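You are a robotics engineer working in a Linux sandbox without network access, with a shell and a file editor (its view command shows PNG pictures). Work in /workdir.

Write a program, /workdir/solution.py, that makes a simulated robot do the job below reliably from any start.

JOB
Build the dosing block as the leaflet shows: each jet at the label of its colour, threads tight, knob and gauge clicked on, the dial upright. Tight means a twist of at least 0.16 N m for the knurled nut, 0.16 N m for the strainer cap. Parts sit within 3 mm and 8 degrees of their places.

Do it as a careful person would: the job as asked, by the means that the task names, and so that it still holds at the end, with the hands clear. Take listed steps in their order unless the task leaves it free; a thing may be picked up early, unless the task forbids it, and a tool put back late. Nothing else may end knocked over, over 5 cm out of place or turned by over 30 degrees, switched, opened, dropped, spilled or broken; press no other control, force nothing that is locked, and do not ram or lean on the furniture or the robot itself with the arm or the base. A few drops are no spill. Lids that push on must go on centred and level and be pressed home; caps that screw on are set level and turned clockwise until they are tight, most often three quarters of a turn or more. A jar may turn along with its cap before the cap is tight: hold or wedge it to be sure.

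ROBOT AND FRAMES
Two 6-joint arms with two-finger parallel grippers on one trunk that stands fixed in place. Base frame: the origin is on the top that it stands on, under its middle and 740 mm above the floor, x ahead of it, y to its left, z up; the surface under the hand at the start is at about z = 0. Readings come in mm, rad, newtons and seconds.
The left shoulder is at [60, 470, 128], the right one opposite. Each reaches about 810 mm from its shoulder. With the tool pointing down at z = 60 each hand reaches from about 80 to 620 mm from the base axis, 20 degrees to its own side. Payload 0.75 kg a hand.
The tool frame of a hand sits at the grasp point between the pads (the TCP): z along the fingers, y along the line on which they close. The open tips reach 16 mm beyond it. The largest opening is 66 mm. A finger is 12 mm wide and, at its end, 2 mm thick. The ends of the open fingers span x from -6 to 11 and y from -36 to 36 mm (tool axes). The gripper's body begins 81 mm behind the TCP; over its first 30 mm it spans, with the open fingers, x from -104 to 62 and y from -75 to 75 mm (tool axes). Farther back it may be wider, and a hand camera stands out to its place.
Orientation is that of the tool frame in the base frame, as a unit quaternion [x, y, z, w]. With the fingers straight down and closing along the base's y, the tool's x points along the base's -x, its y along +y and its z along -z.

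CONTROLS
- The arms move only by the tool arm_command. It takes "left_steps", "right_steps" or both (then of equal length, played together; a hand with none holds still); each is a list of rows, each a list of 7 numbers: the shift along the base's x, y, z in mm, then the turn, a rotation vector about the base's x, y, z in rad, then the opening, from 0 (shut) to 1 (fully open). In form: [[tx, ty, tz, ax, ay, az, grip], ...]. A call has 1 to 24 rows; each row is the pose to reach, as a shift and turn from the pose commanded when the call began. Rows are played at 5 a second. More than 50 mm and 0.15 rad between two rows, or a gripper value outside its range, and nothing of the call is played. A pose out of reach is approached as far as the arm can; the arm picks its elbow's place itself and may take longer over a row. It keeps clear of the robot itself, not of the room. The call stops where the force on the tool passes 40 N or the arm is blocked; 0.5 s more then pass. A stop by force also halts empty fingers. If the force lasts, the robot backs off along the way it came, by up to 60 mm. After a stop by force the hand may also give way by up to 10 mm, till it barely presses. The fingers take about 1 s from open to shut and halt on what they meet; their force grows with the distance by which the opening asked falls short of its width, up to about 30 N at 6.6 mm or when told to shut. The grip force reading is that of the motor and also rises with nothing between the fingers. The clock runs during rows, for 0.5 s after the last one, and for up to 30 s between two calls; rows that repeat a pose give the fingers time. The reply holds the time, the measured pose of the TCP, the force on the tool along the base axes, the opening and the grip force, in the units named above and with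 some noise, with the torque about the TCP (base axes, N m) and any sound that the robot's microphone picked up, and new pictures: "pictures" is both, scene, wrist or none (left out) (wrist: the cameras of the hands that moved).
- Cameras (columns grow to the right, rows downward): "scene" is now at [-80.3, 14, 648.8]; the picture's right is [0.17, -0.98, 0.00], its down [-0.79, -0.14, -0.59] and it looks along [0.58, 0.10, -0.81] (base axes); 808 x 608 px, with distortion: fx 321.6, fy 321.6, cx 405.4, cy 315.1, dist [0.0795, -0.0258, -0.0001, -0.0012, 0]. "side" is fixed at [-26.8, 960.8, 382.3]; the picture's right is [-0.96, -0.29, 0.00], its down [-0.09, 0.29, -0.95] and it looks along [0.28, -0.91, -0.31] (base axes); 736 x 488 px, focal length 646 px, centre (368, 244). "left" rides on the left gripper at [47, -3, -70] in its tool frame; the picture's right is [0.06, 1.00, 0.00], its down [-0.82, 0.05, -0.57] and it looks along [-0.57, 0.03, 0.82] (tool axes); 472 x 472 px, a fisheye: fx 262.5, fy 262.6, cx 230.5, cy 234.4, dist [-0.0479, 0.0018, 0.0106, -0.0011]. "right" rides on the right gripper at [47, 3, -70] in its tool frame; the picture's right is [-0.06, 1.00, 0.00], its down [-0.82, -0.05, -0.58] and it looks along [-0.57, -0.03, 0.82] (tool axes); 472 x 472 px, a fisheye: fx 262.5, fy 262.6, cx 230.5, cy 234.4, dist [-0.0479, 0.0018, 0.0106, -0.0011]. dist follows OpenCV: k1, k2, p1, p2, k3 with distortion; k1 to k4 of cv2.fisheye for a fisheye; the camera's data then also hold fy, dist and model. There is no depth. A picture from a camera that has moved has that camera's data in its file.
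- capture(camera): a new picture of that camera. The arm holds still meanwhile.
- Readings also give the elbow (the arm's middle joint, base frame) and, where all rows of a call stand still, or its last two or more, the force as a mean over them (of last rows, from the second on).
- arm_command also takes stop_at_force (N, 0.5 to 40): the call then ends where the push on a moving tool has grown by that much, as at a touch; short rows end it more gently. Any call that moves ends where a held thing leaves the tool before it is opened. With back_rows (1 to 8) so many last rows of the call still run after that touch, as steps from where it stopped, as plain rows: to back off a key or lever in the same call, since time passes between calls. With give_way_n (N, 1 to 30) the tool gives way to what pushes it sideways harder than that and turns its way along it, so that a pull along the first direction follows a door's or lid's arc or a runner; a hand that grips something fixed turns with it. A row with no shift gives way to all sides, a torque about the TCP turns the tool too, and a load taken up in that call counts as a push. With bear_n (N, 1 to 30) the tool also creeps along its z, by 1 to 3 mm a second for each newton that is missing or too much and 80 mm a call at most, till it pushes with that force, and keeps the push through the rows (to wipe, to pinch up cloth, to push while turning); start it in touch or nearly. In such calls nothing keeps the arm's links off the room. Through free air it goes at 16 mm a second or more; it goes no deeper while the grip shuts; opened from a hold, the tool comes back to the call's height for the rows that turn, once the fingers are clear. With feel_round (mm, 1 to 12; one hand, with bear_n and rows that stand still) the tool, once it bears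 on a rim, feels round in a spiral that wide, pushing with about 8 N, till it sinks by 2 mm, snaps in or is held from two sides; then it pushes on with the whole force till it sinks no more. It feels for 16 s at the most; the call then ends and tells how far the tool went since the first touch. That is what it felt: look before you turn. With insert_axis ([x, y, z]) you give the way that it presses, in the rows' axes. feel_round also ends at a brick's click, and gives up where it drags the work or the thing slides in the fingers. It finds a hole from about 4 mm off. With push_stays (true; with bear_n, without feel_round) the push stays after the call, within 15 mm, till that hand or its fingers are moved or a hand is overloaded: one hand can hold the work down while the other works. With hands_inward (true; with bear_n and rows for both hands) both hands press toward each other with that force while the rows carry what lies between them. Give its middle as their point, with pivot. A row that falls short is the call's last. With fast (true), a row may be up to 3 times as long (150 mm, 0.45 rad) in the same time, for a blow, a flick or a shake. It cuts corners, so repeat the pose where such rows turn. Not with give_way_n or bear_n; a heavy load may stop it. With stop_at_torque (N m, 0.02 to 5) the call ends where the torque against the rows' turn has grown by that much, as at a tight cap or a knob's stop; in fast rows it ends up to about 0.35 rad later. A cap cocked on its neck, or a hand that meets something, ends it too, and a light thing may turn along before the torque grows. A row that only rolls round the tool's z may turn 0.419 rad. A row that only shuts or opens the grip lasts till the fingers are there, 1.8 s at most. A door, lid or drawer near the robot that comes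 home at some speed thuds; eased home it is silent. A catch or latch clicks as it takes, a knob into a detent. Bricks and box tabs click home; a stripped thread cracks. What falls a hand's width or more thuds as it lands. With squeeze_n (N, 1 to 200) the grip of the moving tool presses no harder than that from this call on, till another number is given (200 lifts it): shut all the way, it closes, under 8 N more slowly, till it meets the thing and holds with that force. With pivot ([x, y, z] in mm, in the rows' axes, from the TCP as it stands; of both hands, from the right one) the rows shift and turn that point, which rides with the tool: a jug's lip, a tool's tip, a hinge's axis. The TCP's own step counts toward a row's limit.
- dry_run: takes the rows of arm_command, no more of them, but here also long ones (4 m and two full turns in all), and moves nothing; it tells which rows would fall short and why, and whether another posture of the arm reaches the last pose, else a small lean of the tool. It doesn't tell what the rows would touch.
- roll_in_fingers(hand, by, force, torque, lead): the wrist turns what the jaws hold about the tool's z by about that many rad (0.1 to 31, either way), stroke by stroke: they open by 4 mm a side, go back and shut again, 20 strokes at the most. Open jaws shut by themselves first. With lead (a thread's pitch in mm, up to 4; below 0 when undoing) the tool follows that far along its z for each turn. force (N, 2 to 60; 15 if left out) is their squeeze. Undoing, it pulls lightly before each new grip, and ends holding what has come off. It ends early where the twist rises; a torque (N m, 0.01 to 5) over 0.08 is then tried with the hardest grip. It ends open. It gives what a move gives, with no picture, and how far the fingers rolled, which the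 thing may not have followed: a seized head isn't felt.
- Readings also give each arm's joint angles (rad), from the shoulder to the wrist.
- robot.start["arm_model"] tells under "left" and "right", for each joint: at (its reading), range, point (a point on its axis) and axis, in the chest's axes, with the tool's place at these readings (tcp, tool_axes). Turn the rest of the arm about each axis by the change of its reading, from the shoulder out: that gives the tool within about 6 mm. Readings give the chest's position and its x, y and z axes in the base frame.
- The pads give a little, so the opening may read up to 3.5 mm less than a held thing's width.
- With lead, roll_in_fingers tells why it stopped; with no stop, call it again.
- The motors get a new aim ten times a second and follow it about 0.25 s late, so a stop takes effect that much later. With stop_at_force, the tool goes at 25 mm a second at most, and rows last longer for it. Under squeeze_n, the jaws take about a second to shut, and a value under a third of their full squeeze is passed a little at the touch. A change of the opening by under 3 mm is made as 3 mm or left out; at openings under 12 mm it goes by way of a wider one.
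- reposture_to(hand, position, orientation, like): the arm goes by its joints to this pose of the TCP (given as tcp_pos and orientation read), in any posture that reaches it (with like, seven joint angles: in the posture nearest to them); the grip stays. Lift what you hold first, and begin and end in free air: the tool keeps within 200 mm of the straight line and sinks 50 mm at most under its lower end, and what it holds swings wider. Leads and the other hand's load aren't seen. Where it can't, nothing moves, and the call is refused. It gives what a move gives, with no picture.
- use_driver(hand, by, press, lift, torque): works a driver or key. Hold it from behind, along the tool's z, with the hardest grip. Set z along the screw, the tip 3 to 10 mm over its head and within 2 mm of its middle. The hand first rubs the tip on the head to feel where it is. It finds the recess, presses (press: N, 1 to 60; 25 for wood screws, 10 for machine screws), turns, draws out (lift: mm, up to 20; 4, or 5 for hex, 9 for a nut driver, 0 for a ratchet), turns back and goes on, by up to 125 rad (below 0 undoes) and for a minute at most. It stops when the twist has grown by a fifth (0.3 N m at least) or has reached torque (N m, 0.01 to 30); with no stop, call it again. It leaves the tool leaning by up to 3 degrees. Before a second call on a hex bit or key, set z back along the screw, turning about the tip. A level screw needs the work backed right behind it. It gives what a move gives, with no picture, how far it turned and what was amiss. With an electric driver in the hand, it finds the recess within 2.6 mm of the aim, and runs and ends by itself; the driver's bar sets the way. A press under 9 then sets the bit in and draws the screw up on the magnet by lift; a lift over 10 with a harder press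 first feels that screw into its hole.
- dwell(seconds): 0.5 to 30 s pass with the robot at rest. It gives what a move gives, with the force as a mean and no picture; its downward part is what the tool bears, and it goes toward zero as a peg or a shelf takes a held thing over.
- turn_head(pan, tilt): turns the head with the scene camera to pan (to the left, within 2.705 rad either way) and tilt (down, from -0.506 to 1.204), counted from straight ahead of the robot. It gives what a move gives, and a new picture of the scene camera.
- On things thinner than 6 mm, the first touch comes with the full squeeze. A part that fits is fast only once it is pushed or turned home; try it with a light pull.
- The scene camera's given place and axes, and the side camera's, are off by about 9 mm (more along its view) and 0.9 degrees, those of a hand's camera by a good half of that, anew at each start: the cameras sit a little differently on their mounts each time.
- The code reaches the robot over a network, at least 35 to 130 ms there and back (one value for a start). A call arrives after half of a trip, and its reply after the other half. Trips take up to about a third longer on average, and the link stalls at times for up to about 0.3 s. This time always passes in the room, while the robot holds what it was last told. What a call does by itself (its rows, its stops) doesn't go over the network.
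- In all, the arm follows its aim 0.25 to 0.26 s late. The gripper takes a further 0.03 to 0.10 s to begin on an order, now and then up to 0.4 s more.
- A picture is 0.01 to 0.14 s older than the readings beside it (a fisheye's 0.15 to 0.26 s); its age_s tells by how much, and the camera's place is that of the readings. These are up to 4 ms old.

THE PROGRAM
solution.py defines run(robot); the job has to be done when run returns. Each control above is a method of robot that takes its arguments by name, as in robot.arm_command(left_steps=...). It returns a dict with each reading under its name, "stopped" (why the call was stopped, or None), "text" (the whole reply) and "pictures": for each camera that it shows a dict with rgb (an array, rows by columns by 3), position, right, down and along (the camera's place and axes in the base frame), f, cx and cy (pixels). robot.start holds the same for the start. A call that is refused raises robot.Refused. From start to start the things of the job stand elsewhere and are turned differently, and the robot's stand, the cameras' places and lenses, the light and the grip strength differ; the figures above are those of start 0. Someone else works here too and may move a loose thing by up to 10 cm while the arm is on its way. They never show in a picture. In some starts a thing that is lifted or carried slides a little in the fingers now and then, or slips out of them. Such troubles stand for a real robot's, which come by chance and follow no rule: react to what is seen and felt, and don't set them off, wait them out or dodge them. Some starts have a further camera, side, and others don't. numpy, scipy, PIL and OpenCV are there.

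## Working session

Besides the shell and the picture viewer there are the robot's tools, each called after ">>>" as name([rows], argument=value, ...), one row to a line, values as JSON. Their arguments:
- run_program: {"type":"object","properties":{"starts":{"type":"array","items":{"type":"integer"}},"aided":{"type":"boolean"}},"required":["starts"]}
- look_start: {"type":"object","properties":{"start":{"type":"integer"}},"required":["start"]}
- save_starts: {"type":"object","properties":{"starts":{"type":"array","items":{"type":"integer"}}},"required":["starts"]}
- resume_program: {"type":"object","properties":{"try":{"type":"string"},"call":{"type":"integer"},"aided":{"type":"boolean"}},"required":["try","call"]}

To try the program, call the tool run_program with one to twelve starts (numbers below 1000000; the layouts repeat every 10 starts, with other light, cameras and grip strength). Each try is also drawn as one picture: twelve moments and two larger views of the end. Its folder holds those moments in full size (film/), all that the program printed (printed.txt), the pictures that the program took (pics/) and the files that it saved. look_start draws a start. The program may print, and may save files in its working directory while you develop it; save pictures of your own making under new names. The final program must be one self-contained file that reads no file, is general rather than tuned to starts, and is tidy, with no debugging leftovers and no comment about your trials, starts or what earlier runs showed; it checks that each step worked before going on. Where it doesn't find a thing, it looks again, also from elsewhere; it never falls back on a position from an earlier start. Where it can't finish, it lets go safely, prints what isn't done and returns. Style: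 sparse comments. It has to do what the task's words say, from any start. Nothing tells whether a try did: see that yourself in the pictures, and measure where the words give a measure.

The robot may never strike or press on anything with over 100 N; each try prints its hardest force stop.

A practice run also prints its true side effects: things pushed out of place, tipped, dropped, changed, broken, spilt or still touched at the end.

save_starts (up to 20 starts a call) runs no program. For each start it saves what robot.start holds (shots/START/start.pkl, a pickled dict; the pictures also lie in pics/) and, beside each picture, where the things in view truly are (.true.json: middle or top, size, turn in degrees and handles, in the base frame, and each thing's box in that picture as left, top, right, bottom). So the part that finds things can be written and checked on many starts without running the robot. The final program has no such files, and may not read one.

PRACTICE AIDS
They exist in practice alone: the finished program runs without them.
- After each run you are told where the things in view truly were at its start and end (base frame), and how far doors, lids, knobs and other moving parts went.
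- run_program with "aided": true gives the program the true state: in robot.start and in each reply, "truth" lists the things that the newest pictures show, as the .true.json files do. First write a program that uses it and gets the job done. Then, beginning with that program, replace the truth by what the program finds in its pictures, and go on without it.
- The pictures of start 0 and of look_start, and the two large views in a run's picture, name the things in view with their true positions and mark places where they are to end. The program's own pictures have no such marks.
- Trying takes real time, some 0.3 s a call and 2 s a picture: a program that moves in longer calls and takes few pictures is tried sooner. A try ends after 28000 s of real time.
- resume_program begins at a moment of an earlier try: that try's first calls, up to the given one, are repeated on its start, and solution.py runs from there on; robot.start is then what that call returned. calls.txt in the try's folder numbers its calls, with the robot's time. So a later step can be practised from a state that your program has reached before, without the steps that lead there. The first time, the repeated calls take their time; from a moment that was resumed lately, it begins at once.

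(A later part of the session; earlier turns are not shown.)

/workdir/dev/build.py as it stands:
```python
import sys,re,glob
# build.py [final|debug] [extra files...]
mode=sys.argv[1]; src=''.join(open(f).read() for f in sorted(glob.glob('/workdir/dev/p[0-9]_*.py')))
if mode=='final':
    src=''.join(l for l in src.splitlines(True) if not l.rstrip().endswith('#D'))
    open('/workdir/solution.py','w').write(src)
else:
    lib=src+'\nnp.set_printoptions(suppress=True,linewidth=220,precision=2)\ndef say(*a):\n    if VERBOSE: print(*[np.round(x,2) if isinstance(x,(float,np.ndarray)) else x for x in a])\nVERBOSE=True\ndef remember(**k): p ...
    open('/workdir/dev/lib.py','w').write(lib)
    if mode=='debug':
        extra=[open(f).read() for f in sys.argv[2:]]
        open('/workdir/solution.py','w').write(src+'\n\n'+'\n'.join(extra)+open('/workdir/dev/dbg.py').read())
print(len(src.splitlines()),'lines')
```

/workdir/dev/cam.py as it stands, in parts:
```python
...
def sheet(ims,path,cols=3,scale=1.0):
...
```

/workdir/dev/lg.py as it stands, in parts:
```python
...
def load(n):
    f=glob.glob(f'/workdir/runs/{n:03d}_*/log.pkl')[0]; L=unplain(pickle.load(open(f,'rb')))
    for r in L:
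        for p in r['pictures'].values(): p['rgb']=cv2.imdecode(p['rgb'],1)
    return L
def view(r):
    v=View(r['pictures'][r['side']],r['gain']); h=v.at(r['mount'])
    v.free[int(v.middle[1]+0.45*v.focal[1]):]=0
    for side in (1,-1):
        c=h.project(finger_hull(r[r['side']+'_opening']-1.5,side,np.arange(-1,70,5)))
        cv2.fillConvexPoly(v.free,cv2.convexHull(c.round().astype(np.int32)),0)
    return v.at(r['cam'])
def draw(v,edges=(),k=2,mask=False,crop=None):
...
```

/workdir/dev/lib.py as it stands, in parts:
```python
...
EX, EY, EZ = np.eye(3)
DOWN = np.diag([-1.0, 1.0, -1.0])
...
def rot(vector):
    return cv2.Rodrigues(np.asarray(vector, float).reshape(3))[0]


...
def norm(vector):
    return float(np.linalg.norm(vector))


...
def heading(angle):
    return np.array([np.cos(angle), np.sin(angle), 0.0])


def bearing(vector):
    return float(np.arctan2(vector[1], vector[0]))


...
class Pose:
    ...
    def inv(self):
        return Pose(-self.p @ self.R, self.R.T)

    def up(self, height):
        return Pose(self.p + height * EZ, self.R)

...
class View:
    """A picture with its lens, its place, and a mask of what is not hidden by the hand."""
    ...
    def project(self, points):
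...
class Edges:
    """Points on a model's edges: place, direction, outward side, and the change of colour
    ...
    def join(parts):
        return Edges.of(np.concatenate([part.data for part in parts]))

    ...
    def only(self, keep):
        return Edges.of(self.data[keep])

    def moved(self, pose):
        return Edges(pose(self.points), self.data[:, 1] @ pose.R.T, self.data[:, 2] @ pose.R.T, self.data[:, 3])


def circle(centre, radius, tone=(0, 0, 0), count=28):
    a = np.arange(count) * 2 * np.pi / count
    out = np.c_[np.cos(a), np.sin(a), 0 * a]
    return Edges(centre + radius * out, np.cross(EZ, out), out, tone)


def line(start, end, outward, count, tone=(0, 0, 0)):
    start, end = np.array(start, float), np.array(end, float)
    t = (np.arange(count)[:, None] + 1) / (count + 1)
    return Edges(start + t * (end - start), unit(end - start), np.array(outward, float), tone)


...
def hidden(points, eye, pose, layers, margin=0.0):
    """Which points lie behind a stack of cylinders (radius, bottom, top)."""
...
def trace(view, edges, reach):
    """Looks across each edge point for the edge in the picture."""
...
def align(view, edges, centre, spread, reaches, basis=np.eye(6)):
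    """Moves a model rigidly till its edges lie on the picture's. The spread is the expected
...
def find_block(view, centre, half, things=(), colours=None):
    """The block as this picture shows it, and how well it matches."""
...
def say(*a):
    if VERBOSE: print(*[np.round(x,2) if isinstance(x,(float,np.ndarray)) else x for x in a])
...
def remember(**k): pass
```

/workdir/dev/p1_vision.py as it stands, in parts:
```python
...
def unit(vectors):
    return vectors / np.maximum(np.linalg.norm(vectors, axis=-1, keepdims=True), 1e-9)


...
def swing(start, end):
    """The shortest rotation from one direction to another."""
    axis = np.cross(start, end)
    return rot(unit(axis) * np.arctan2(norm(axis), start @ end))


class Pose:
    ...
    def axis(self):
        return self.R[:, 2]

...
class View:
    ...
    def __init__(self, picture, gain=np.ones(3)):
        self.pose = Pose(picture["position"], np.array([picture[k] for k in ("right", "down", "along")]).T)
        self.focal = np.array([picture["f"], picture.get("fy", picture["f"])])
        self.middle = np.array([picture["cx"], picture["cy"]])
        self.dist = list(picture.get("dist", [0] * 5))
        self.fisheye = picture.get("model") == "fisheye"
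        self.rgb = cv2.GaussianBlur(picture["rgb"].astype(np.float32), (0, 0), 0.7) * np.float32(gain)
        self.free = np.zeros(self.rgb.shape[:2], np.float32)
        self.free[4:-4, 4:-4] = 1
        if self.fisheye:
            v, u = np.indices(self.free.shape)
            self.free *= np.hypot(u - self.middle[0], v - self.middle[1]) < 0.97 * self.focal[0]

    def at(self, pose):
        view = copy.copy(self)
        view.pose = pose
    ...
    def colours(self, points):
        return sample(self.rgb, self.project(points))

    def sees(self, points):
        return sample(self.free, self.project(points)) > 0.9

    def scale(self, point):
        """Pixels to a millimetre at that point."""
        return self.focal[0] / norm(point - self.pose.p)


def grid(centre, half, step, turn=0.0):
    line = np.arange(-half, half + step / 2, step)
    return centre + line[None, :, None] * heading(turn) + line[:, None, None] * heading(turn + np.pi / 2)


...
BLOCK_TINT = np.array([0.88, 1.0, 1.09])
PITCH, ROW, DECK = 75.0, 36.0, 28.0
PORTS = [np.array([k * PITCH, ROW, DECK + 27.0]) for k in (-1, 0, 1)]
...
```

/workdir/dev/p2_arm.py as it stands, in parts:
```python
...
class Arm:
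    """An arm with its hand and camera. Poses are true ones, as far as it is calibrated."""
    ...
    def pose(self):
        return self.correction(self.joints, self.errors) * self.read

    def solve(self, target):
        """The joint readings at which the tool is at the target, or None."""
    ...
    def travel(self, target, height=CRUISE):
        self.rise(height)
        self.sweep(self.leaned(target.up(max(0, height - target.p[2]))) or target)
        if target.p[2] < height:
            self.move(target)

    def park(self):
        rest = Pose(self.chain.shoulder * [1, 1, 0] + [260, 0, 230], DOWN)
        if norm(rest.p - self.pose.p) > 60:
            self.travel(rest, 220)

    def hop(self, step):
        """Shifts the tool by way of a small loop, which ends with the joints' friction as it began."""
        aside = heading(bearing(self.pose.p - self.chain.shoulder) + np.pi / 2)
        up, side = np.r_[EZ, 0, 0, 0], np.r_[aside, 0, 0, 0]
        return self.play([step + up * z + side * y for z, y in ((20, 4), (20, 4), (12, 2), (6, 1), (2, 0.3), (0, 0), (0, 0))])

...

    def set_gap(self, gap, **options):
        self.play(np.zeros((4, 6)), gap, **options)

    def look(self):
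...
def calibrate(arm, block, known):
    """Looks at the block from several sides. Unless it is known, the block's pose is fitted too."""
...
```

```bash
cd /workdir/dev; python - <<'E'
s=open('p2_arm.py').read()
a=s.index('    def hop(self'); b=s.index('    def set_gap')
s=s[:a]+s[b:]
open('p2_arm.py','w').write(s)
E
cat > x3.py <<'E'
def run(robot):
    L,R=Arm(robot,'left'),Arm(robot,'right')
    s,block=find_block(View(robot.start['pictures']['scene']),np.array([300,50,0.]),220)
    R.park(); calibrate(L,block,False); say('block',block.pose.p,np.degrees(bearing(block.pose.R[:,0])))
    T=robot.start['truth']; T=T['things'] if isinstance(T,dict) else T
    tb=[t for t in T if t['name']=='dosing block'][0]
    M=block.pose*Pose([*tb['centre'][:2],0],rot(np.radians(tb['yaw'])*EZ)).inv()
    remember(block=block.pose)
    def tour(A,name,p,h):
        az=bearing(p-A.chain.shoulder)
        for yaw,lean,d in((0,0,35),(1.6,0,35),(-1.6,0.45,40),(0,0.55,35)):
            Rr=rot((az+yaw)*EZ)@rot(-lean*EY)@DOWN
            t=Pose(p+h*EZ-Rr[:,2]*d,Rr)
            if lean: t=t.up(30)
            if A.solve(t) is None: say('skip',name); continue
            A.travel(t,130); A.look(); remember(name=name,place=p)
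    done=set()
    for A,names in((L,('check valve','red jet','hose tail')),(R,('knurled nut','mesh strainer','strainer cap','flow knob'))):
        if A is R: L.park(); calibrate(R,block,True)
        A.travel(Pose([300,360,200] if A is L else [280,-170,200],DOWN)); A.look(); remember(name='survey')
        for n in names:
            t=sorted([t for t in T if t['name']==n],key=lambda t:t['centre'][1])[0]
            tour(A,n,M([*t['centre'][:2],t['foot_top_z'][0]]),t['size'][2])
    tour(R,'gauge',M([135,-200,0]),38)
    R.park()
E
python build.py debug x3.py
```

```text
622 lines
```

>>> run_program(starts=[0], aided=true)

```text
start 0: the program ran to its end; ended at 333 s after 194 calls; force stops 0; side effects: none; picture: runs/010_start0/film.png
truly, at the start (base frame, mm): dosing block middle [315.0, 106.0, 30.0], turned -166.0 degrees; check valve middle [405.0, 417.0, 17.0], turned -90.0 degrees; green jet middle [330.0, 293.0, 13.0], turned -90.0 degrees; hose tail middle [223.0, 487.0, 22.0], turned 121.0 degrees; check valve middle [405.0, 355.0, 17.0], turned -90.0 degrees; blue jet middle [292.0, 442.0, 13.0], turned 66.0 degrees; hose tail middle [161.0, 328.0, 22.0], turned 124.0 degrees; check valve middle [405.0, 293.0, 17.0], turned -90.0 degrees; red jet middle [318.0, 372.0, 13.0], turned 178.0 degrees; hose tail middle [170.0, 262.0, 22.0], turned 39.0 degrees; mesh strainer middle [330.0, -115.0, 24.0], turned -90.0 degrees; knurled nut middle [405.0, -107.0, 23.0], turned -90.0 degrees; knurled nut middle [405.0, -175.0, 23.0], turned -90.0 degrees; knurled nut middle [405.0, -243.0, 23.0], turned -90.0 degrees; strainer cap middle [337.0, -205.0, 26.0], turned -4.0 degrees; flow knob middle [227.0, -142.0, 15.0], turned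 34.0 degrees
truly, at the end (base frame, mm): dosing block middle [315.0, 106.0, 30.0], turned -166.0 degrees; check valve middle [405.0, 417.0, 17.0], turned -90.0 degrees; green jet middle [330.0, 293.0, 13.0], turned -90.0 degrees; hose tail middle [223.0, 487.0, 22.0], turned 121.0 degrees; check valve middle [405.0, 355.0, 17.0], turned -90.0 degrees; blue jet middle [292.0, 442.0, 13.0], turned 66.0 degrees; hose tail middle [161.0, 328.0, 22.0], turned 124.0 degrees; check valve middle [405.0, 293.0, 17.0], turned -90.0 degrees; red jet middle [318.0, 372.0, 13.0], turned 178.0 degrees; hose tail middle [170.0, 262.0, 22.0], turned 39.0 degrees; mesh strainer middle [330.0, -115.0, 24.0], turned -90.0 degrees; knurled nut middle [405.0, -107.0, 23.0], turned -90.0 degrees; knurled nut middle [405.0, -175.0, 23.0], turned -90.0 degrees; knurled nut middle [405.0, -243.0, 23.0], turned -90.0 degrees; strainer cap middle [337.0, -205.0, 26.0], turned -4.0 degrees; flow knob middle [227.0, -142.0, 15.0], turned 34.0 degrees
icture 0.9
[17] fit 0.58 [ -0.7    7.95   0.57 -10.05  50.61 -67.05   2.57  -4.8 ] [ 0.    0.   -0.78] [  0.72  -0.35  -8.23  -0.06   0.26   0.2  -11.75  -9.86   0.03  -0.01   0.03   0.71]
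[20] calibration picture 0.91
[20] fit 0.58 [ -0.73   7.77  -0.91 -10.02  51.23 -67.48   1.71  -5.39] [ 0.    0.   -0.88] [  0.63  -0.34  -8.32  -0.05   0.28   0.21 -11.7   -9.91   0.03  -0.     0.03   0.69]
[20] fingers 1.0 [0.12 0.13 0.56 0.14 0.1  0.02]
[20] fit 0.55 [ -0.7    7.     1.14 -10.05  51.14 -67.05   1.44  -3.94] [ 0.    0.   -1.13] [  0.61  -0.35  -8.67  -0.06   0.28   0.24 -11.86  -9.67   0.04   0.01   0.03   0.69]
[20] block [305.02 106.48   0.04] -166.46
[81] calibration picture 0.89
[81] fit 0.14 [ 39.08   6.23  12.99 -52.37 -12.3  -45.2   -0.81  -0.43] [-0.18 -0.08 -0.1 ] [ 3.81  3.92  1.5   0.61 -0.16 -0.2   0.05  0.02  0.   -0.    0.01  0.  ]
[83] calibration picture 0.92
[83] fit 0.37 [ 38.57   1.99  17.81 -55.56 -18.32 -46.09  -0.38   0.32] [-0.33 -0.38 -0.2 ] [ 3.31  4.81  2.35  0.44  0.29 -0.21  0.08  0.09  0.01 -0.01  0.01  0.  ]
[85] calibration picture 0.9
[85] fit 0.39 [ 36.42   3.7   -2.27 -55.    -1.34 -48.81  -0.5    0.96] [-0.66 -0.89 -0.58] [ 2.35  5.71  7.04  0.36  0.42 -0.23  0.16  0.21  0.02 -0.02  0.02  0.02]
[87] calibration picture 0.88
[87] fit 0.67 [ 34.12   5.05  -3.67 -51.48  -3.38 -51.46  -3.18   2.18] [-1.13 -1.22 -0.7 ] [ 1.97  5.36  4.92  0.36  0.48 -0.24  0.27  0.29  0.03 -0.01  0.05  0.06]
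[89] calibration picture 0.88
[89] fit 0.85 [ 32.97   4.2    0.18 -52.39  -6.52 -53.99  -3.4    2.08] [-2.01 -0.92 -0.83] [ 2.64  4.95  4.1   0.35  0.3  -0.26  0.44  0.22  0.03  0.01  0.08  0.17]
[91] calibration picture 0.96
[91] fit 0.85 [ 32.52   7.68  -6.79 -52.03  -3.13 -55.07  -4.09   2.29] [-2.42 -1.21 -0.85] [ 2.68  4.81  3.75  0.39  0.28 -0.23  0.5   0.29  0.03  0.    0.08  0.19]
[92] SHORT
[93] calibration picture 0.97
[93] fit 0.81 [ 32.46   8.59  -8.51 -51.96  -2.33 -55.    -4.04   2.06] [-2.49 -1.28 -0.88] [ 2.66  4.8   3.7   0.4   0.28 -0.23  0.5   0.3   0.03 -0.    0.07  0.2 ]
[96] calibration picture 0.9
[96] fit 0.76 [ 32.34   8.18  -8.91 -52.06  -2.28 -55.23  -4.26   1.75] [-2.58 -1.26 -0.94] [ 2.7   4.88  3.78  0.42  0.26 -0.22  0.52  0.3   0.04 -0.    0.08  0.21]
[96] fingers 1.0 [-0.17 -0.01 -0.43  0.06 -0.03  0.12]
[96] fit 0.72 [ 32.29   8.17  -9.22 -52.11  -2.19 -53.96  -4.2    1.59] [-2.65 -1.31 -0.82] [ 2.74  4.82  4.05  0.42  0.26 -0.3   0.53  0.31  0.03  0.    0.07  0.21]
calls 194 real 193 cpu 22 sim 332.8
```

```bash
cd /workdir/dev; python - <<'E'
from lg import *
L=load(10); ims=[]
for r in L:
    if r.get('name') and r['name']!='survey':
        v=view(r); ims.append((r['name'],r['n'],draw(v,k=3,crop=(r['place']+18*EZ,62))))
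print([(n,i) for n,i,_ in ims])
pick=[]
for name in dict.fromkeys(n for n,_,_ in ims):
    x=[im for n,_,im in ims if n==name]; pick+=[x[0],x[2],x[-1]]
sheet(pick[:12],'/tmp/a.png',4); sheet(pick[12:],'/tmp/b.png',4)
E
```

```text
[('check valve', 26), ('check valve', 31), ('check valve', 37), ('check valve', 41), ('red jet', 45), ('red jet', 49), ('red jet', 54), ('red jet', 58), ('hose tail', 62), ('hose tail', 66), ('hose tail', 71), ('hose tail', 75), ('knurled nut', 102), ('knurled nut', 107), ('knurled nut', 113), ('knurled nut', 117), ('mesh strainer', 122), ('mesh strainer', 127), ('mesh strainer', 133), ('mesh strainer', 137), ('strainer cap', 142), ('strainer cap', 147), ('strainer cap', 152), ('strainer cap', 156), ('flow knob', 160), ('flow knob', 165), ('flow knob', 171), ('flow knob', 175), ('gauge', 179), ('gauge', 183), ('gauge', 188), ('gauge', 192)]
```

View /tmp/a.png

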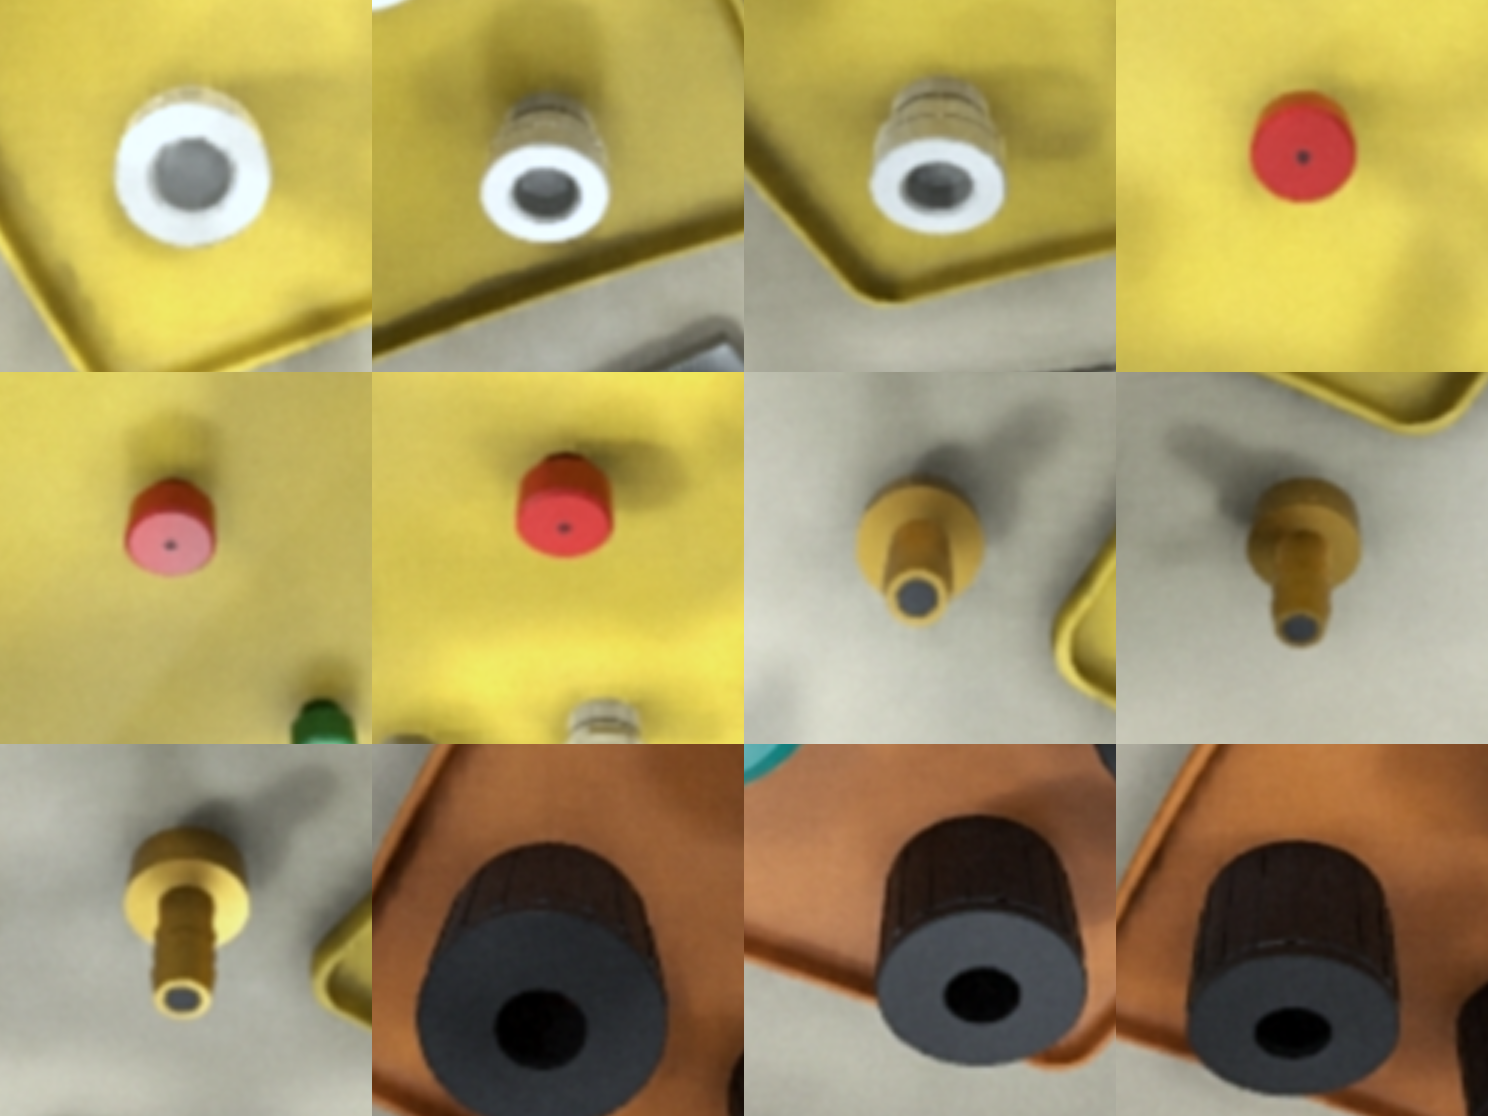

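View /tmp/b.png

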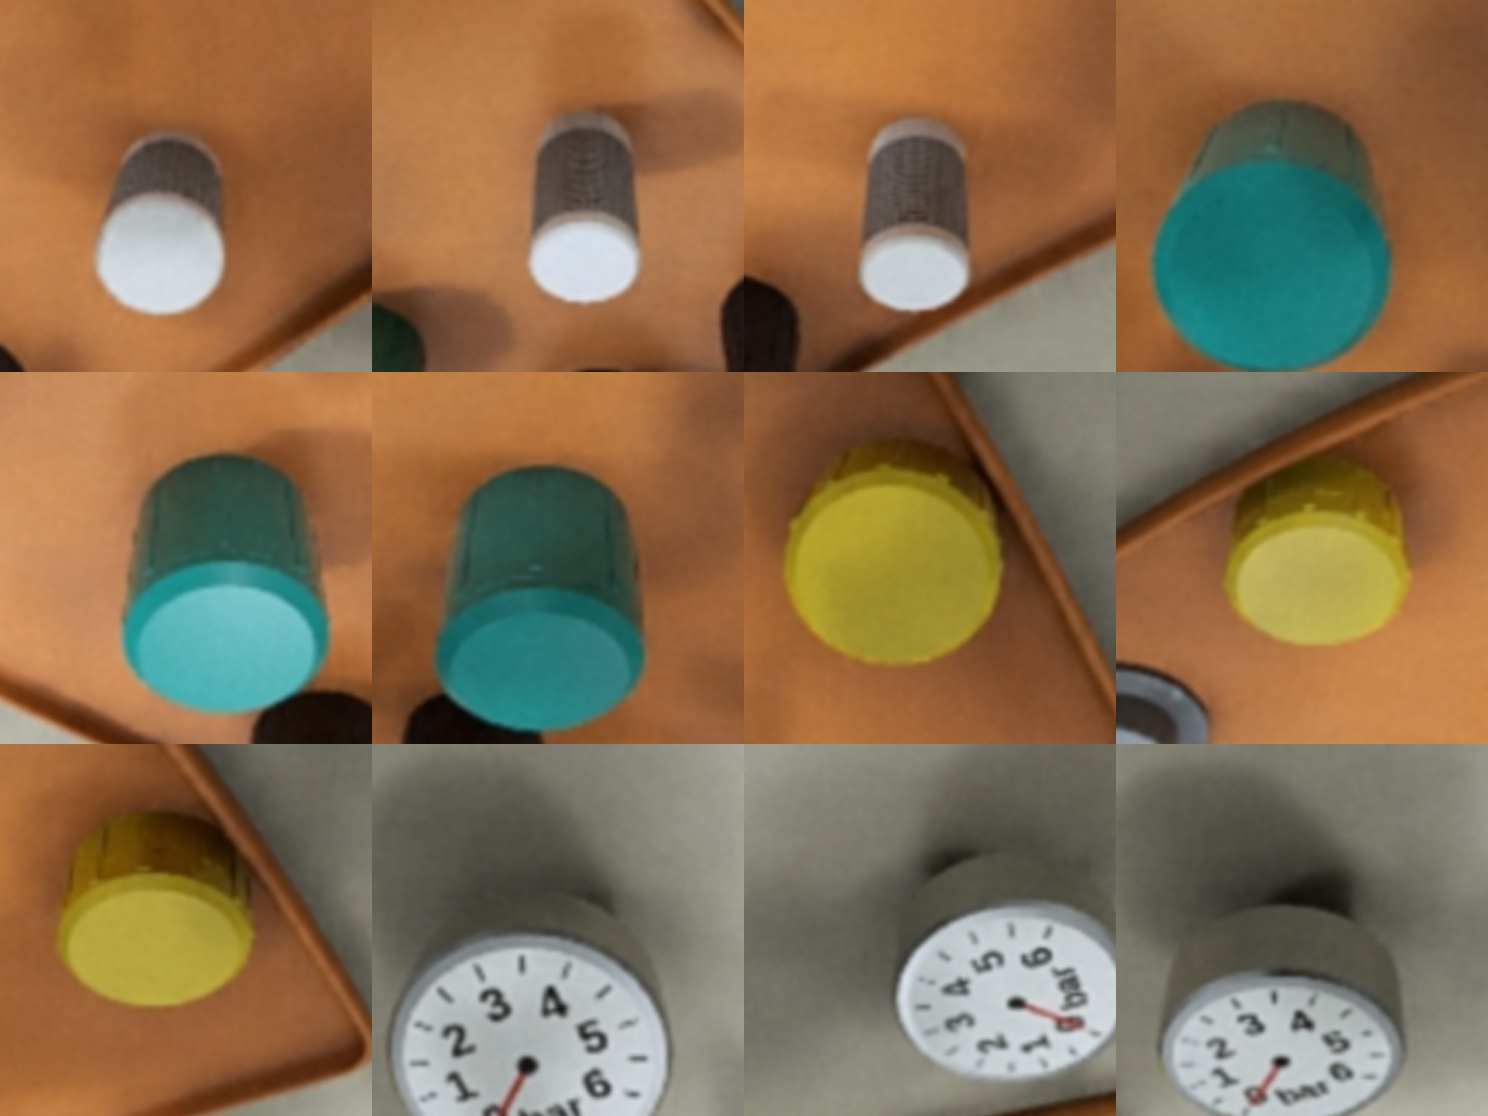

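```bash
cd /workdir/dev; cat > sh1.py <<'E'
from lg import *
L=load(10)
def outline(layers,rings,pose,eye):
    e=pose.inv()(eye); parts=[]
    for r,b,t in layers:
        parts+=[circle(b*EZ,r,count=40),circle(t*EZ,r,count=40)]
        a=np.arccos(min(1,r/norm(e[:2])))
        for s in(1,-1):
            o=heading(bearing(e)+s*a); parts.append(line(r*o+b*EZ,r*o+t*EZ,o,6))
    for r,z in rings: parts.append(circle(z*EZ,r,count=24))
    E=Edges.join(parts).moved(pose)
    return E,~hidden(E.points,eye,pose,layers,-0.25)
M={
'check valve':(lambda a,b,c,d:([(a,0,b),(c,b,26)],[(d,26)]),[10,14,12.5,6.7]),
'red jet':(lambda a,b,c,d:([(a,0,b),(c,b,17)],[(d,17)]),[6,7,9,1.2]),
'hose tail':(lambda a,b,c,d,e:([(a,0,b),(c,b,42),(e,42,43)],[(d,43)]),[13,13,5.7,3.5,5]),
'knurled nut':(lambda a,d:([(a,0,38)],[(d,38)]),[19,6.7]),
'mesh strainer':(lambda a,b,c:([(a,0,40)],[(a,b),(a,c)]),[10,6,36]),
'strainer cap':(lambda a,b,d:([(a,0,b)],[(d,44)]),[19,41,16]),
'flow knob':(lambda a,b,d:([(a,0,b)],[(d,21)]),[16.5,19,15]),
'gauge':(lambda a,b,c,d:([(a,b,c)],[(d,38),(1.5,38.5)]),[21,20,37,19]),
}
ims=[]
for name,(f,g) in M.items():
    R=[r for r in L if r.get('name')==name]; V=[view(r) for r in R]; p0=R[0]['place']
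    if name=='gauge':
        from cam import tri
        p0=p0+[8,-8,0]
    g=np.array(g,float); x=np.r_[p0,g,np.zeros(3*len(V))]; ng=len(g)
    def model(x,i): return outline(*f(*x[3:3+ng]),Pose(x[:3]+x[3+ng+3*i:6+ng+3*i]),V[i].pose.p)
    # start: per-view fits
    P=[]
    for v in V:
        best=None
        for dx in(-10,-5,0,5,10):
          for dy in(-10,-5,0,5,10):
            pose=Pose(p0+[dx,dy,0]); E,k=outline(*f(*g),pose,v.pose.p); m=align(v,E.only(k),pose.p,(4,4,4,1e-4,1e-4,1e-4),(8,6,4,3,2))
            if best is None or m.score>best[0]: best=(m.score,m.motion(pose.p))
        P.append(best[1])
    x[:3]=np.median(P,0); x[3+ng:]=(np.array(P)-x[:3]).ravel()
    for reach in(3,3,2,2,1.5):
        D=[]
        for i,v in enumerate(V):
            E,k=model(x,i); fo,n,ok=trace(v,E,reach); D.append((fo,n,ok&k))
        def res(x):
            o=[((V[i].project(model(x,i)[0].points)-fo)*n).sum(1)[k] for i,(fo,n,k) in enumerate(D)]
            return np.concatenate(o+[x[3+ng:]*4,(x[3:3+ng]-g)*.3])
        o=least_squares(res,x,loss='soft_l1',f_scale=.5); x=o.x
    print(name,'pos',x[:3],'expected',R[0]['place'],'shape',x[3:3+ng],'dev',x[3+ng:].std().round(2),'res',np.median(abs(o.fun)).round(2))
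    for i in(0,len(V)-1):
        E,k=model(x,i); ims.append(draw(V[i],[E.only(k)],k=3,crop=(x[:3]+20*EZ,58)))
sheet(ims,'/tmp/a.png',4)
E
python sh1.py
```

```text
check valve pos [394.06 294.65  -0.97] expected [396.52 292.75   4.01] shape [ 9.46 13.7  12.44  6.33] dev 0.18 res 0.27
red jet pos [306.65 373.56   0.01] expected [310.16 372.45   4.07] shape [5.43 6.43 8.72 1.  ] dev 0.21 res 0.26
hose tail pos [159.03 262.84  -2.84] expected [161.28 263.64   0.14] shape [12.71 12.93  5.18  3.44  3.38] dev 0.56 res 0.28
knurled nut pos [ 401.52 -240.38    1.7 ] expected [ 392.22 -243.23    3.96] shape [19.33  6.91] dev 0.21 res 0.32
mesh strainer pos [ 324.3  -113.31    0.73] expected [ 318.25 -114.63    4.01] shape [ 9.84  8.52 36.42] dev 0.3 res 0.27
strainer cap pos [ 332.79 -203.19    2.44] expected [ 324.53 -204.69    4.  ] shape [18.87 40.74 16.03] dev 0.29 res 0.22
flow knob pos [ 221.54 -141.75    3.21] expected [ 215.04 -140.81    4.07] shape [16.97 18.52 15.09] dev 0.16 res 0.24
gauge pos [ 130.69 -196.12    1.76] expected [ 122.57 -198.07    0.12] shape [19.9  19.31 35.67 18.5 ] dev 2.69 res 0.51
```

View /tmp/a.png

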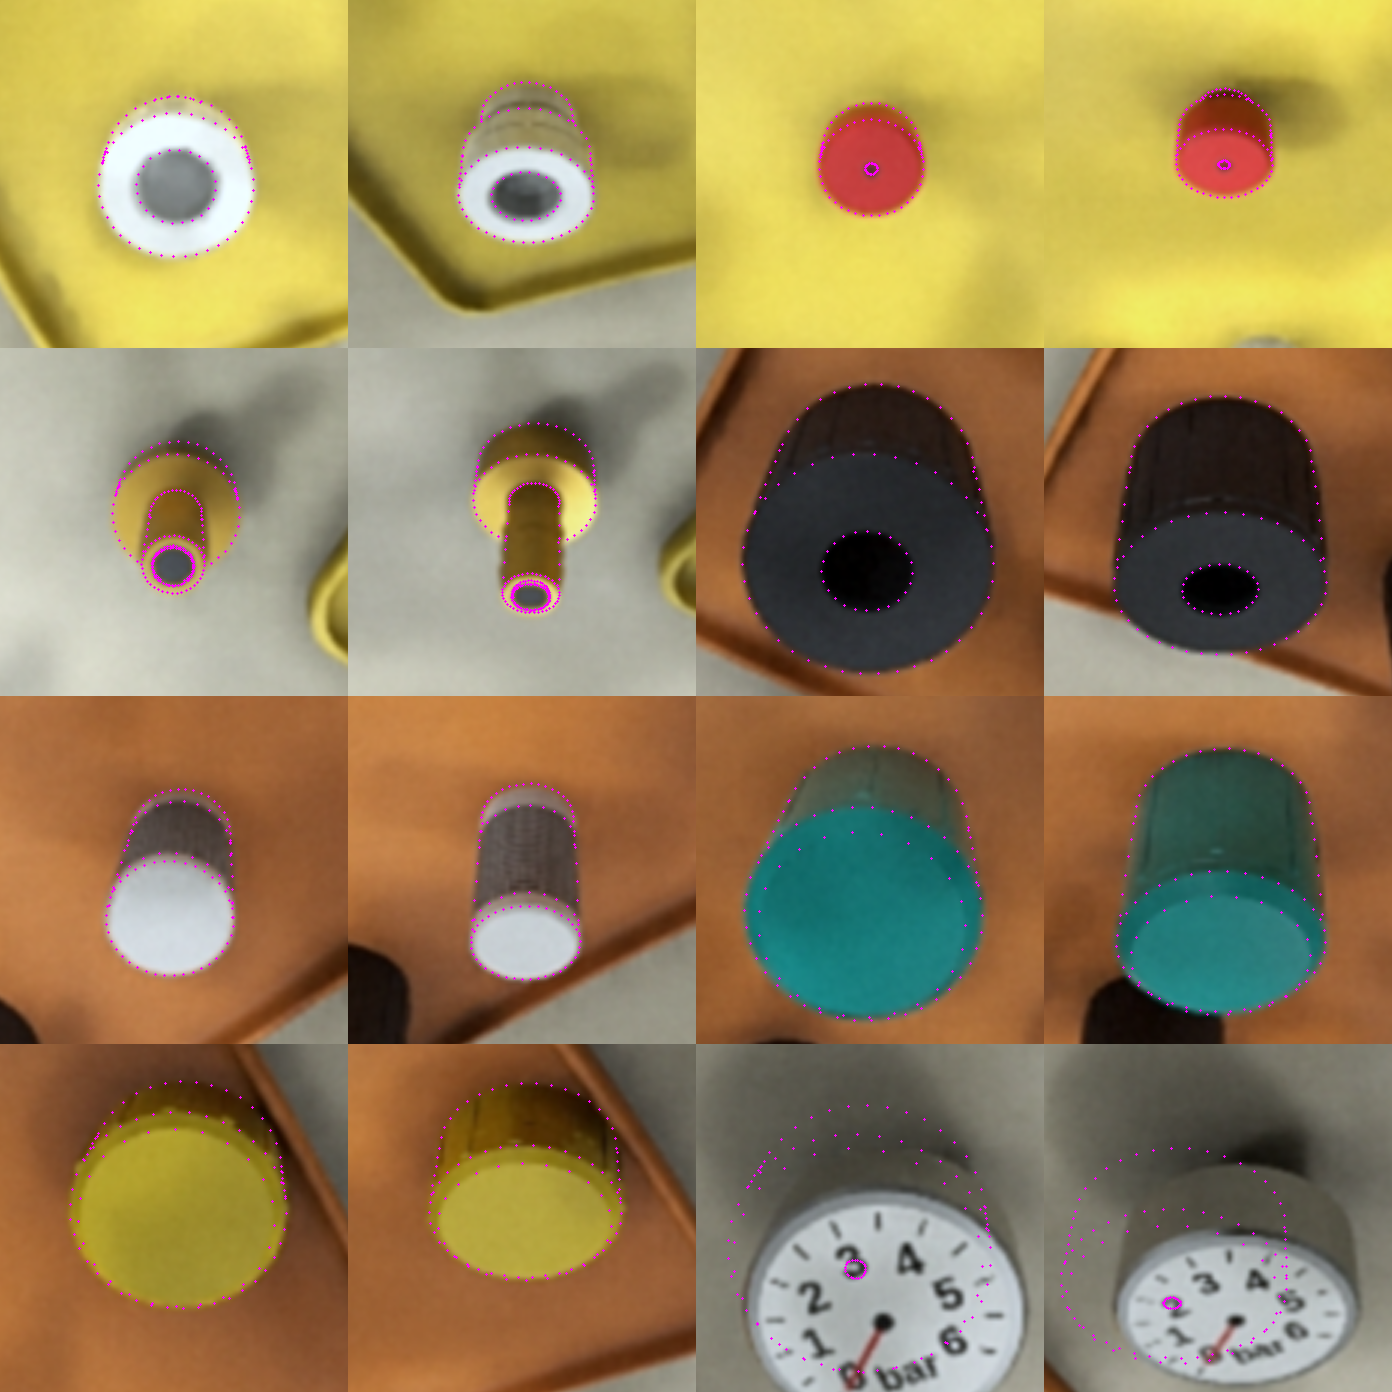

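```bash
cd /workdir/dev; sed -i 's/PITCH, ROW, DECK = 75.0, 36.0, 28.0/PITCH, ROW, DECK = 75.0, 36.0, 33.0/' p1_vision.py; cat > p3_parts.py <<'E'


# ---------------------------------------------------------------- parts

@dataclass(frozen=True)
class Kind:
    """A round part, from its foot up."""
    name: str
    layers: tuple      # radius, bottom, top
    rings: tuple       # further visible circles: radius, height
    hue: tuple         # ranges for the colour of its upper face
    saturation: tuple
    value: tuple       # relative to the surroundings
    face: int          # the layer that has this face
    held: int          # the layer that is gripped
    tips: float        # height of the fingertips when gripping

    @property
    def height(self):
        return max([top for _, _, top in self.layers] + [z for _, z in self.rings])

    @property
    def radius(self):
        return max(radius for radius, _, _ in self.layers)

    @property
    def width(self):
        return 2 * self.layers[self.held][0]

    def likeness(self, rgb, level):
        hue, saturation, value = np.moveaxis(cv2.cvtColor(rgb.reshape(-1, 1, 3), cv2.COLOR_RGB2HSV).reshape(rgb.shape), -1, 0)
        hue = (hue + 60) % 360 - 60
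        margins = [np.minimum(x - low, high - x) / soft for x, (low, high), soft in
                   ((hue, self.hue, 5), (saturation, self.saturation, 0.08), (value / level, self.value, 0.12))]
        return np.clip(np.min(margins, 0) + 0.5, 0, 1)


ANY, VIVID, PALE, BRIGHT = (-99, 999), (0.3, 9), (-9, 0.2), (1.1, 99)
VALVE = Kind("check valve", ((9.5, 0, 13.7), (12.45, 13.7, 26)), ((6.35, 26),), ANY, PALE, BRIGHT, 1, 1, 16.5)
JETS = {colour: Kind(colour + " jet", ((5.5, 0, 6.5), (8.75, 6.5, 17)), ((1.0, 17),), hue, VIVID, ANY, 1, 1, 9.0)
        for colour, hue in (("red", (-30, 12)), ("green", (95, 160)), ("blue", (198, 245)))}
TAIL = Kind("hose tail", ((12.75, 0, 13), (5.25, 13, 43)), ((3.45, 43),), (26, 48), (0.4, 9), ANY, 0, 1, 17.0)
NUT = Kind("knurled nut", ((19.3, 0, 38),), ((6.9, 38),), ANY, (-9, 0.45), (-9, 0.62), 0, 0, 14.0)
STRAINER = Kind("mesh strainer", ((9.85, 0, 40),), ((9.85, 8.5), (9.85, 36.4)), ANY, PALE, BRIGHT, 0, 0, 22.0)
CAP = Kind("strainer cap", ((18.9, 0, 40.8),), ((16.0, 44),), (160, 195), VIVID, ANY, 0, 0, 17.0)
KNOB = Kind("flow knob", ((16.9, 0, 18.5),), ((15.1, 21),), (44, 68), (0.4, 9), ANY, 0, 0, 6.0)
GAUGE = Kind("gauge", ((5.0, 0, 20), (20.0, 20, 37)), ((18.5, 38), (1.3, 38)), ANY, PALE, BRIGHT, 1, 1, 23.0)
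KINDS = [VALVE, *JETS.values(), TAIL, NUT, STRAINER, CAP, KNOB, GAUGE]


class Thing:
    def __init__(self, kind, pose):
        self.kind, self.pose, self.score = kind, pose, 0.0

    @property
    def middle(self):
        return self.pose(self.kind.height / 2 * EZ)

    def outline(self, view, others=()):
        eye, parts = self.pose.inv()(view.pose.p), []
        for radius, bottom, top in self.kind.layers:
            parts += [circle(z * EZ, radius, count=int(12 + 1.6 * radius)) for z in (bottom, top)]
            for side in (1, -1) if norm(eye[:2]) > radius else ():
                out = heading(bearing(eye) + side * np.arccos(radius / norm(eye[:2])))
                parts.append(line(radius * out + bottom * EZ, radius * out + top * EZ, out, int(1 + (top - bottom) / 5)))
        parts += [circle(z * EZ, radius, count=int(8 + 2 * radius)) for radius, z in self.kind.rings]
        edges = Edges.join(parts).moved(self.pose)
        covered = hidden(edges.points, view.pose.p, self.pose, self.kind.layers, -0.25)
        if eye[2] < self.kind.height:
            covered |= self.pose.inv()(edges.points)[:, 2] > self.kind.height - 0.1
        for other in others:
            if other is not self:
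                covered |= hidden(edges.points, view.pose.p, other.pose, other.kind.layers, 0.5)
        return edges.only(~covered)

    def fit(self, view, spread, reaches, others=(), basis=np.eye(6)):
        """Moves the thing to where the picture shows it. The reaches are in mm."""
        sharp = view.scale(self.middle)
        match = align(view, self.outline(view, others), self.middle, spread, [max(1.5, mm * sharp) for mm in reaches], basis)
        self.pose, self.score = match.motion * self.pose, match.score * min(1, match.seen / 0.45)
        return match

    def colour_share(self, view):
        """How much of its upper face, or of its side if it lies, has its kind's colour."""
        radius, bottom, top = self.kind.layers[self.kind.face]
        if abs(self.pose.axis[2]) > 0.7:
            points = self.pose(circle((top if self.pose.axis[2] > 0 else bottom) * EZ, 0.78 * radius).points)
        else:
            toward = unit(view.pose.p - self.middle + 100 * EZ)
            toward = unit(toward - self.pose.axis * (toward @ self.pose.axis))
            points = np.array([self.pose(z * EZ) + radius * rot(self.pose.axis * turn) @ toward
                               for z in np.linspace(bottom + 1.5, top - 1.5, 6) for turn in (-0.5, 0, 0.5)])
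        points = points[view.sees(points)]
        return float(self.kind.likeness(view.colours(points), view.level).mean()) if len(points) > 8 else 0.0


def blobs(view, kind, centre, half, height, count):
    """Places where a patch of the kind's colour and size shows at that height."""
    step, radius = 1.5, kind.layers[kind.face][0]
    points = grid(np.r_[centre[:2], height], half + 2 * radius, step)
    seen = view.sees(points).astype(np.float32)
    like = kind.likeness(view.colours(points), view.level) * seen
    distance = np.linalg.norm(grid(np.zeros(3), step * np.ceil((radius + 7) / step), step), axis=2)
    shares = []
    for inner, outer in ((0.5 * radius, radius), (radius + 1.5, radius + 7)):
        ring = ((distance >= inner) & (distance <= outer)).astype(np.float32)
        shares.append(cv2.filter2D(like, -1, ring) / np.maximum(cv2.filter2D(seen, -1, ring), 0.7 * ring.sum()))
    merit = (shares[0] - shares[1]) * (np.linalg.norm((points - centre)[..., :2], axis=2) < half)
    peaks = np.argwhere((merit == cv2.dilate(merit, np.ones((11, 11)))) & (merit > 0.2))
    return [points[tuple(peak)] for peak in sorted(peaks, key=lambda peak: -merit[tuple(peak)])[:count]]


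def standing(view, kind, top, floor):
    """The thing fitted as standing, from a rough place of its upper face."""
    thing = Thing(kind, Pose(np.r_[top[:2], floor]))
    thing.fit(view, (3, 3, 2, 1e-4, 1e-4, 1e-4), (5, 4, 3, 2))
    thing.fit(view, (2, 2, 4, 0.03, 0.03, 1e-4), (2, 1.5, 1, 0.7))
    return thing


def lying(view, kind, middle, floor):
    """The thing fitted as lying on its side."""
    radius, bottom, top = kind.layers[kind.face]
    trials = []
    for turn in np.arange(0, 2 * np.pi, np.pi / 6):
        R = swing(EZ, heading(turn))
        thing = Thing(kind, Pose(np.r_[middle[:2], floor + radius] - R[:, 2] * (bottom + top) / 2, R))
        for reaches in ((5, 4, 3), (2, 1.5)):
            thing.fit(view, (3, 3, 2, 0.05, 0.05, 0.3), reaches)
        trials.append(thing)
    thing = max(trials, key=lambda trial: trial.score)
    thing.fit(view, (2, 2, 3, 0.1, 0.1, 0.1), (1.5, 1, 0.7))
    return thing


def detect(view, kind, centre, half, floor=2.0, count=6):
    """The things of this kind that the picture shows round the centre."""
    found = []
    for top in blobs(view, kind, centre, half, floor + kind.layers[kind.face][2], count):
        thing = standing(view, kind, top, floor)
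        thing.share = thing.colour_share(view)
        found.append(thing)
    return found
E
python - <<'E'
s=open('/workdir/dev/p1_vision.py').read()
s=s.replace('''< 0.97 * self.focal[0]
''','''< 0.97 * self.focal[0]
        top = self.free[:len(self.free) // 2] > 0
        self.level = float(np.median(self.rgb[:len(top)][top].mean(1)))
''')
open('/workdir/dev/p1_vision.py','w').write(s)
E
python build.py lib; cat > t2.py <<'E'
from lg import *
import time
L=load(10)
for r in L:
    if r.get('name')=='survey' or r.get('name')=='gauge':
        v=view(r); c=r['tool'].p*[1,1,0]; print('---',r['n'],v.level); t=time.time()
        for k in KINDS if r['name']=='survey' else [GAUGE]:
            for th in detect(v,k,c,220 if r['name']=='survey' else 60): print(k.name,th.pose.p,round(th.pose.tilt*57,1),round(th.score,2),round(th.share,2))
        print(time.time()-t)
E
python t2.py
```

```text
767 lines
--- 23 158.32369995117188
check valve [393.19 355.95   2.02] 0.8 0.92 1.0
check valve [393.59 294.51   1.22] 0.9 0.87 1.0
check valve [393.11 417.46   1.98] 0.5 0.95 1.0
check valve [492.91 318.15   2.39] 0.1 0.24 1.0
check valve [429.53 464.87   0.59] 0.3 0.25 0.94
check valve [187.87 383.     0.98] 0.6 0.27 0.56
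red jet [307.08 373.15   1.38] 0.7 0.93 1.0
red jet [307.14 373.16   1.25] 0.6 0.93 1.0
green jet [319.02 294.49   1.11] 0.2 1.0 1.0
blue jet [281.18 443.01   2.16] 0.7 0.95 1.0
hose tail [161.02 265.57   2.24] 0.2 0.69 0.97
hose tail [212.87 486.6    1.79] 0.7 0.95 0.54
hose tail [303.62 375.35   1.44] 0.2 0.33 0.21
knurled nut [369.7  165.21   2.62] 0.6 0.42 0.78
knurled nut [360.57 215.4    1.1 ] 0.7 0.3 1.0
knurled nut [219.61 180.29   0.9 ] 0.4 0.28 0.76
knurled nut [331.98 207.94   1.75] 0.3 0.28 1.0
knurled nut [295.51 198.55   0.38] 0.5 0.34 0.83
knurled nut [232.12 183.5    0.9 ] 0.8 0.35 0.72
mesh strainer [384.17 415.34   2.34] 0.7 0.3 1.0
mesh strainer [387.49 299.59   1.35] 0.7 0.4 0.79
mesh strainer [383.6  355.21   2.92] 1.2 0.25 0.98
mesh strainer [478.19 322.55   1.59] 0.2 0.22 0.99
mesh strainer [421.24 452.15   1.21] 0.3 0.17 0.81
mesh strainer [190.13 383.     1.02] 1.5 0.33 0.65
flow knob [417.85 438.14   1.64] 0.4 0.33 1.0
flow knob [417.32 276.85   1.3 ] 0.3 0.43 0.84
flow knob [213.87 438.47   1.94] 0.2 0.29 1.0
flow knob [213.76 274.29   1.5 ] 0.3 0.34 1.0
flow knob [374.34 273.77   1.82] 0.1 0.21 1.0
flow knob [416.98 313.98   1.15] 0.4 0.23 1.0
gauge [183.89 396.9    1.2 ] 0.6 0.28 0.72
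gauge [484.8  267.18   2.64] 0.5 0.24 1.0
gauge [488.85 311.06   1.96] 0.4 0.2 1.0
gauge [185.79 447.69   3.  ] 0.3 0.18 0.69
gauge [259.85 228.88   3.54] 0.1 0.1 0.89
gauge [445.66 340.35   2.55] 0.1 0.08 0.85
0.9292073249816895
--- 99 122.45256042480469
check valve [ 327.5  -112.91    2.38] 0.6 0.27 0.6
check valve [ 327.97 -112.88    1.78] 0.8 0.29 0.62
check valve [ 327.52 -112.92    2.36] 0.6 0.27 0.61
check valve [ 330.32 -113.5     1.5 ] 0.5 0.29 0.72
check valve [ 327.66 -112.84    1.95] 0.7 0.28 0.62
check valve [ 248.82 -216.21    2.81] 0.2 0.35 0.97
hose tail [ 431.89 -132.1     1.56] 0.2 0.17 0.44
hose tail [ 240.71 -254.95    2.65] 0.3 0.12 0.61
hose tail [ 378.71 -209.95    2.96] 0.3 0.18 0.36
hose tail [ 261.62 -254.88    2.61] 0.1 0.11 0.71
hose tail [ 433.14 -206.2     2.25] 0.1 0.21 0.36
hose tail [213.94 -87.61   1.41] 0.6 0.21 0.34
knurled nut [ 401.53 -173.98    0.77] 0.9 0.93 0.83
knurled nut [ 401.62 -105.45    0.26] 0.8 0.92 1.0
knurled nut [ 389.86 -237.37    0.01] 0.4 0.25 0.69
knurled nut [363.63  28.62   2.07] 0.6 0.23 0.69
knurled nut [324.08  16.03   0.06] 0.8 0.37 0.66
knurled nut [309.03  17.94   1.41] 0.3 0.21 0.69
mesh strainer [ 325.34 -113.88    1.39] 0.3 0.84 1.0
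mesh strainer [ 394.04 -272.25    0.91] 0.3 0.33 0.93
mesh strainer [ 347.65 -315.98    2.62] 0.0 0.1 0.96
mesh strainer [201.77  22.6    2.38] 0.2 0.18 0.99
mesh strainer [ 263.95 -212.76    0.32] 0.4 0.31 0.58
mesh strainer [ 149.84 -238.77    0.6 ] 0.1 0.03 0.77
strainer cap [ 332.7  -204.24    2.27] 0.4 0.94 1.0
flow knob [ 222.36 -141.57    5.47] 0.3 0.65 1.0
gauge [ 247.49 -209.66   11.62] 1.0 0.46 0.39
gauge [ 185.27 -129.59    2.1 ] 0.5 0.2 0.68
gauge [347.8  -14.67   2.26] 0.2 0.11 0.8
gauge [ 185.07 -364.32    1.72] 0.2 0.09 1.0
gauge [ 340.84 -307.51    2.05] 0.1 0.13 1.0
gauge [196.62   6.17   1.5 ] 0.2 0.2 0.98
0.8714032173156738
--- 179 131.3614501953125
gauge [ 128.42 -190.88    8.1 ] 2.2 0.74 0.94
gauge [ 122.32 -162.53    3.77] 1.2 0.12 0.79
gauge [  80.74 -188.09    2.  ] 0.0 0.0 1.0
gauge [  82.24 -237.59    2.  ] 0.0 0.0 0.97
gauge [  83.74 -224.09    2.  ] 0.0 0.0 0.94
0.08620190620422363
--- 183 138.3283233642578
gauge [ 133.2  -184.1     4.58] 1.9 0.51 0.94
gauge [ 105.18 -215.63    1.81] 0.6 0.09 0.88
gauge [ 103.42 -231.93    2.  ] 0.0 0.0 0.97
0.053414106369018555
--- 188 137.32672119140625
gauge [ 121.89 -183.53    8.94] 1.3 0.67 0.93
gauge [ 136.8  -144.11    3.87] 0.7 0.17 0.67
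gauge [  55.94 -176.85    2.57] 0.0 0.03 0.62
gauge [  48.62 -196.71    2.  ] 0.0 0.0 0.99
0.06481432914733887
--- 192 134.41957092285156
gauge [ 149.78 -260.09    2.68] 0.1 0.1 0.74
gauge [ 127.96 -193.35    6.77] 0.8 0.78 0.97
gauge [  74.69 -252.68    2.  ] 0.0 0.0 0.92
gauge [  68.69 -230.18    2.  ] 0.0 0.0 0.99
gauge [ 146.43 -170.94    6.65] 0.8 0.23 0.73
0.0781712532043457
```

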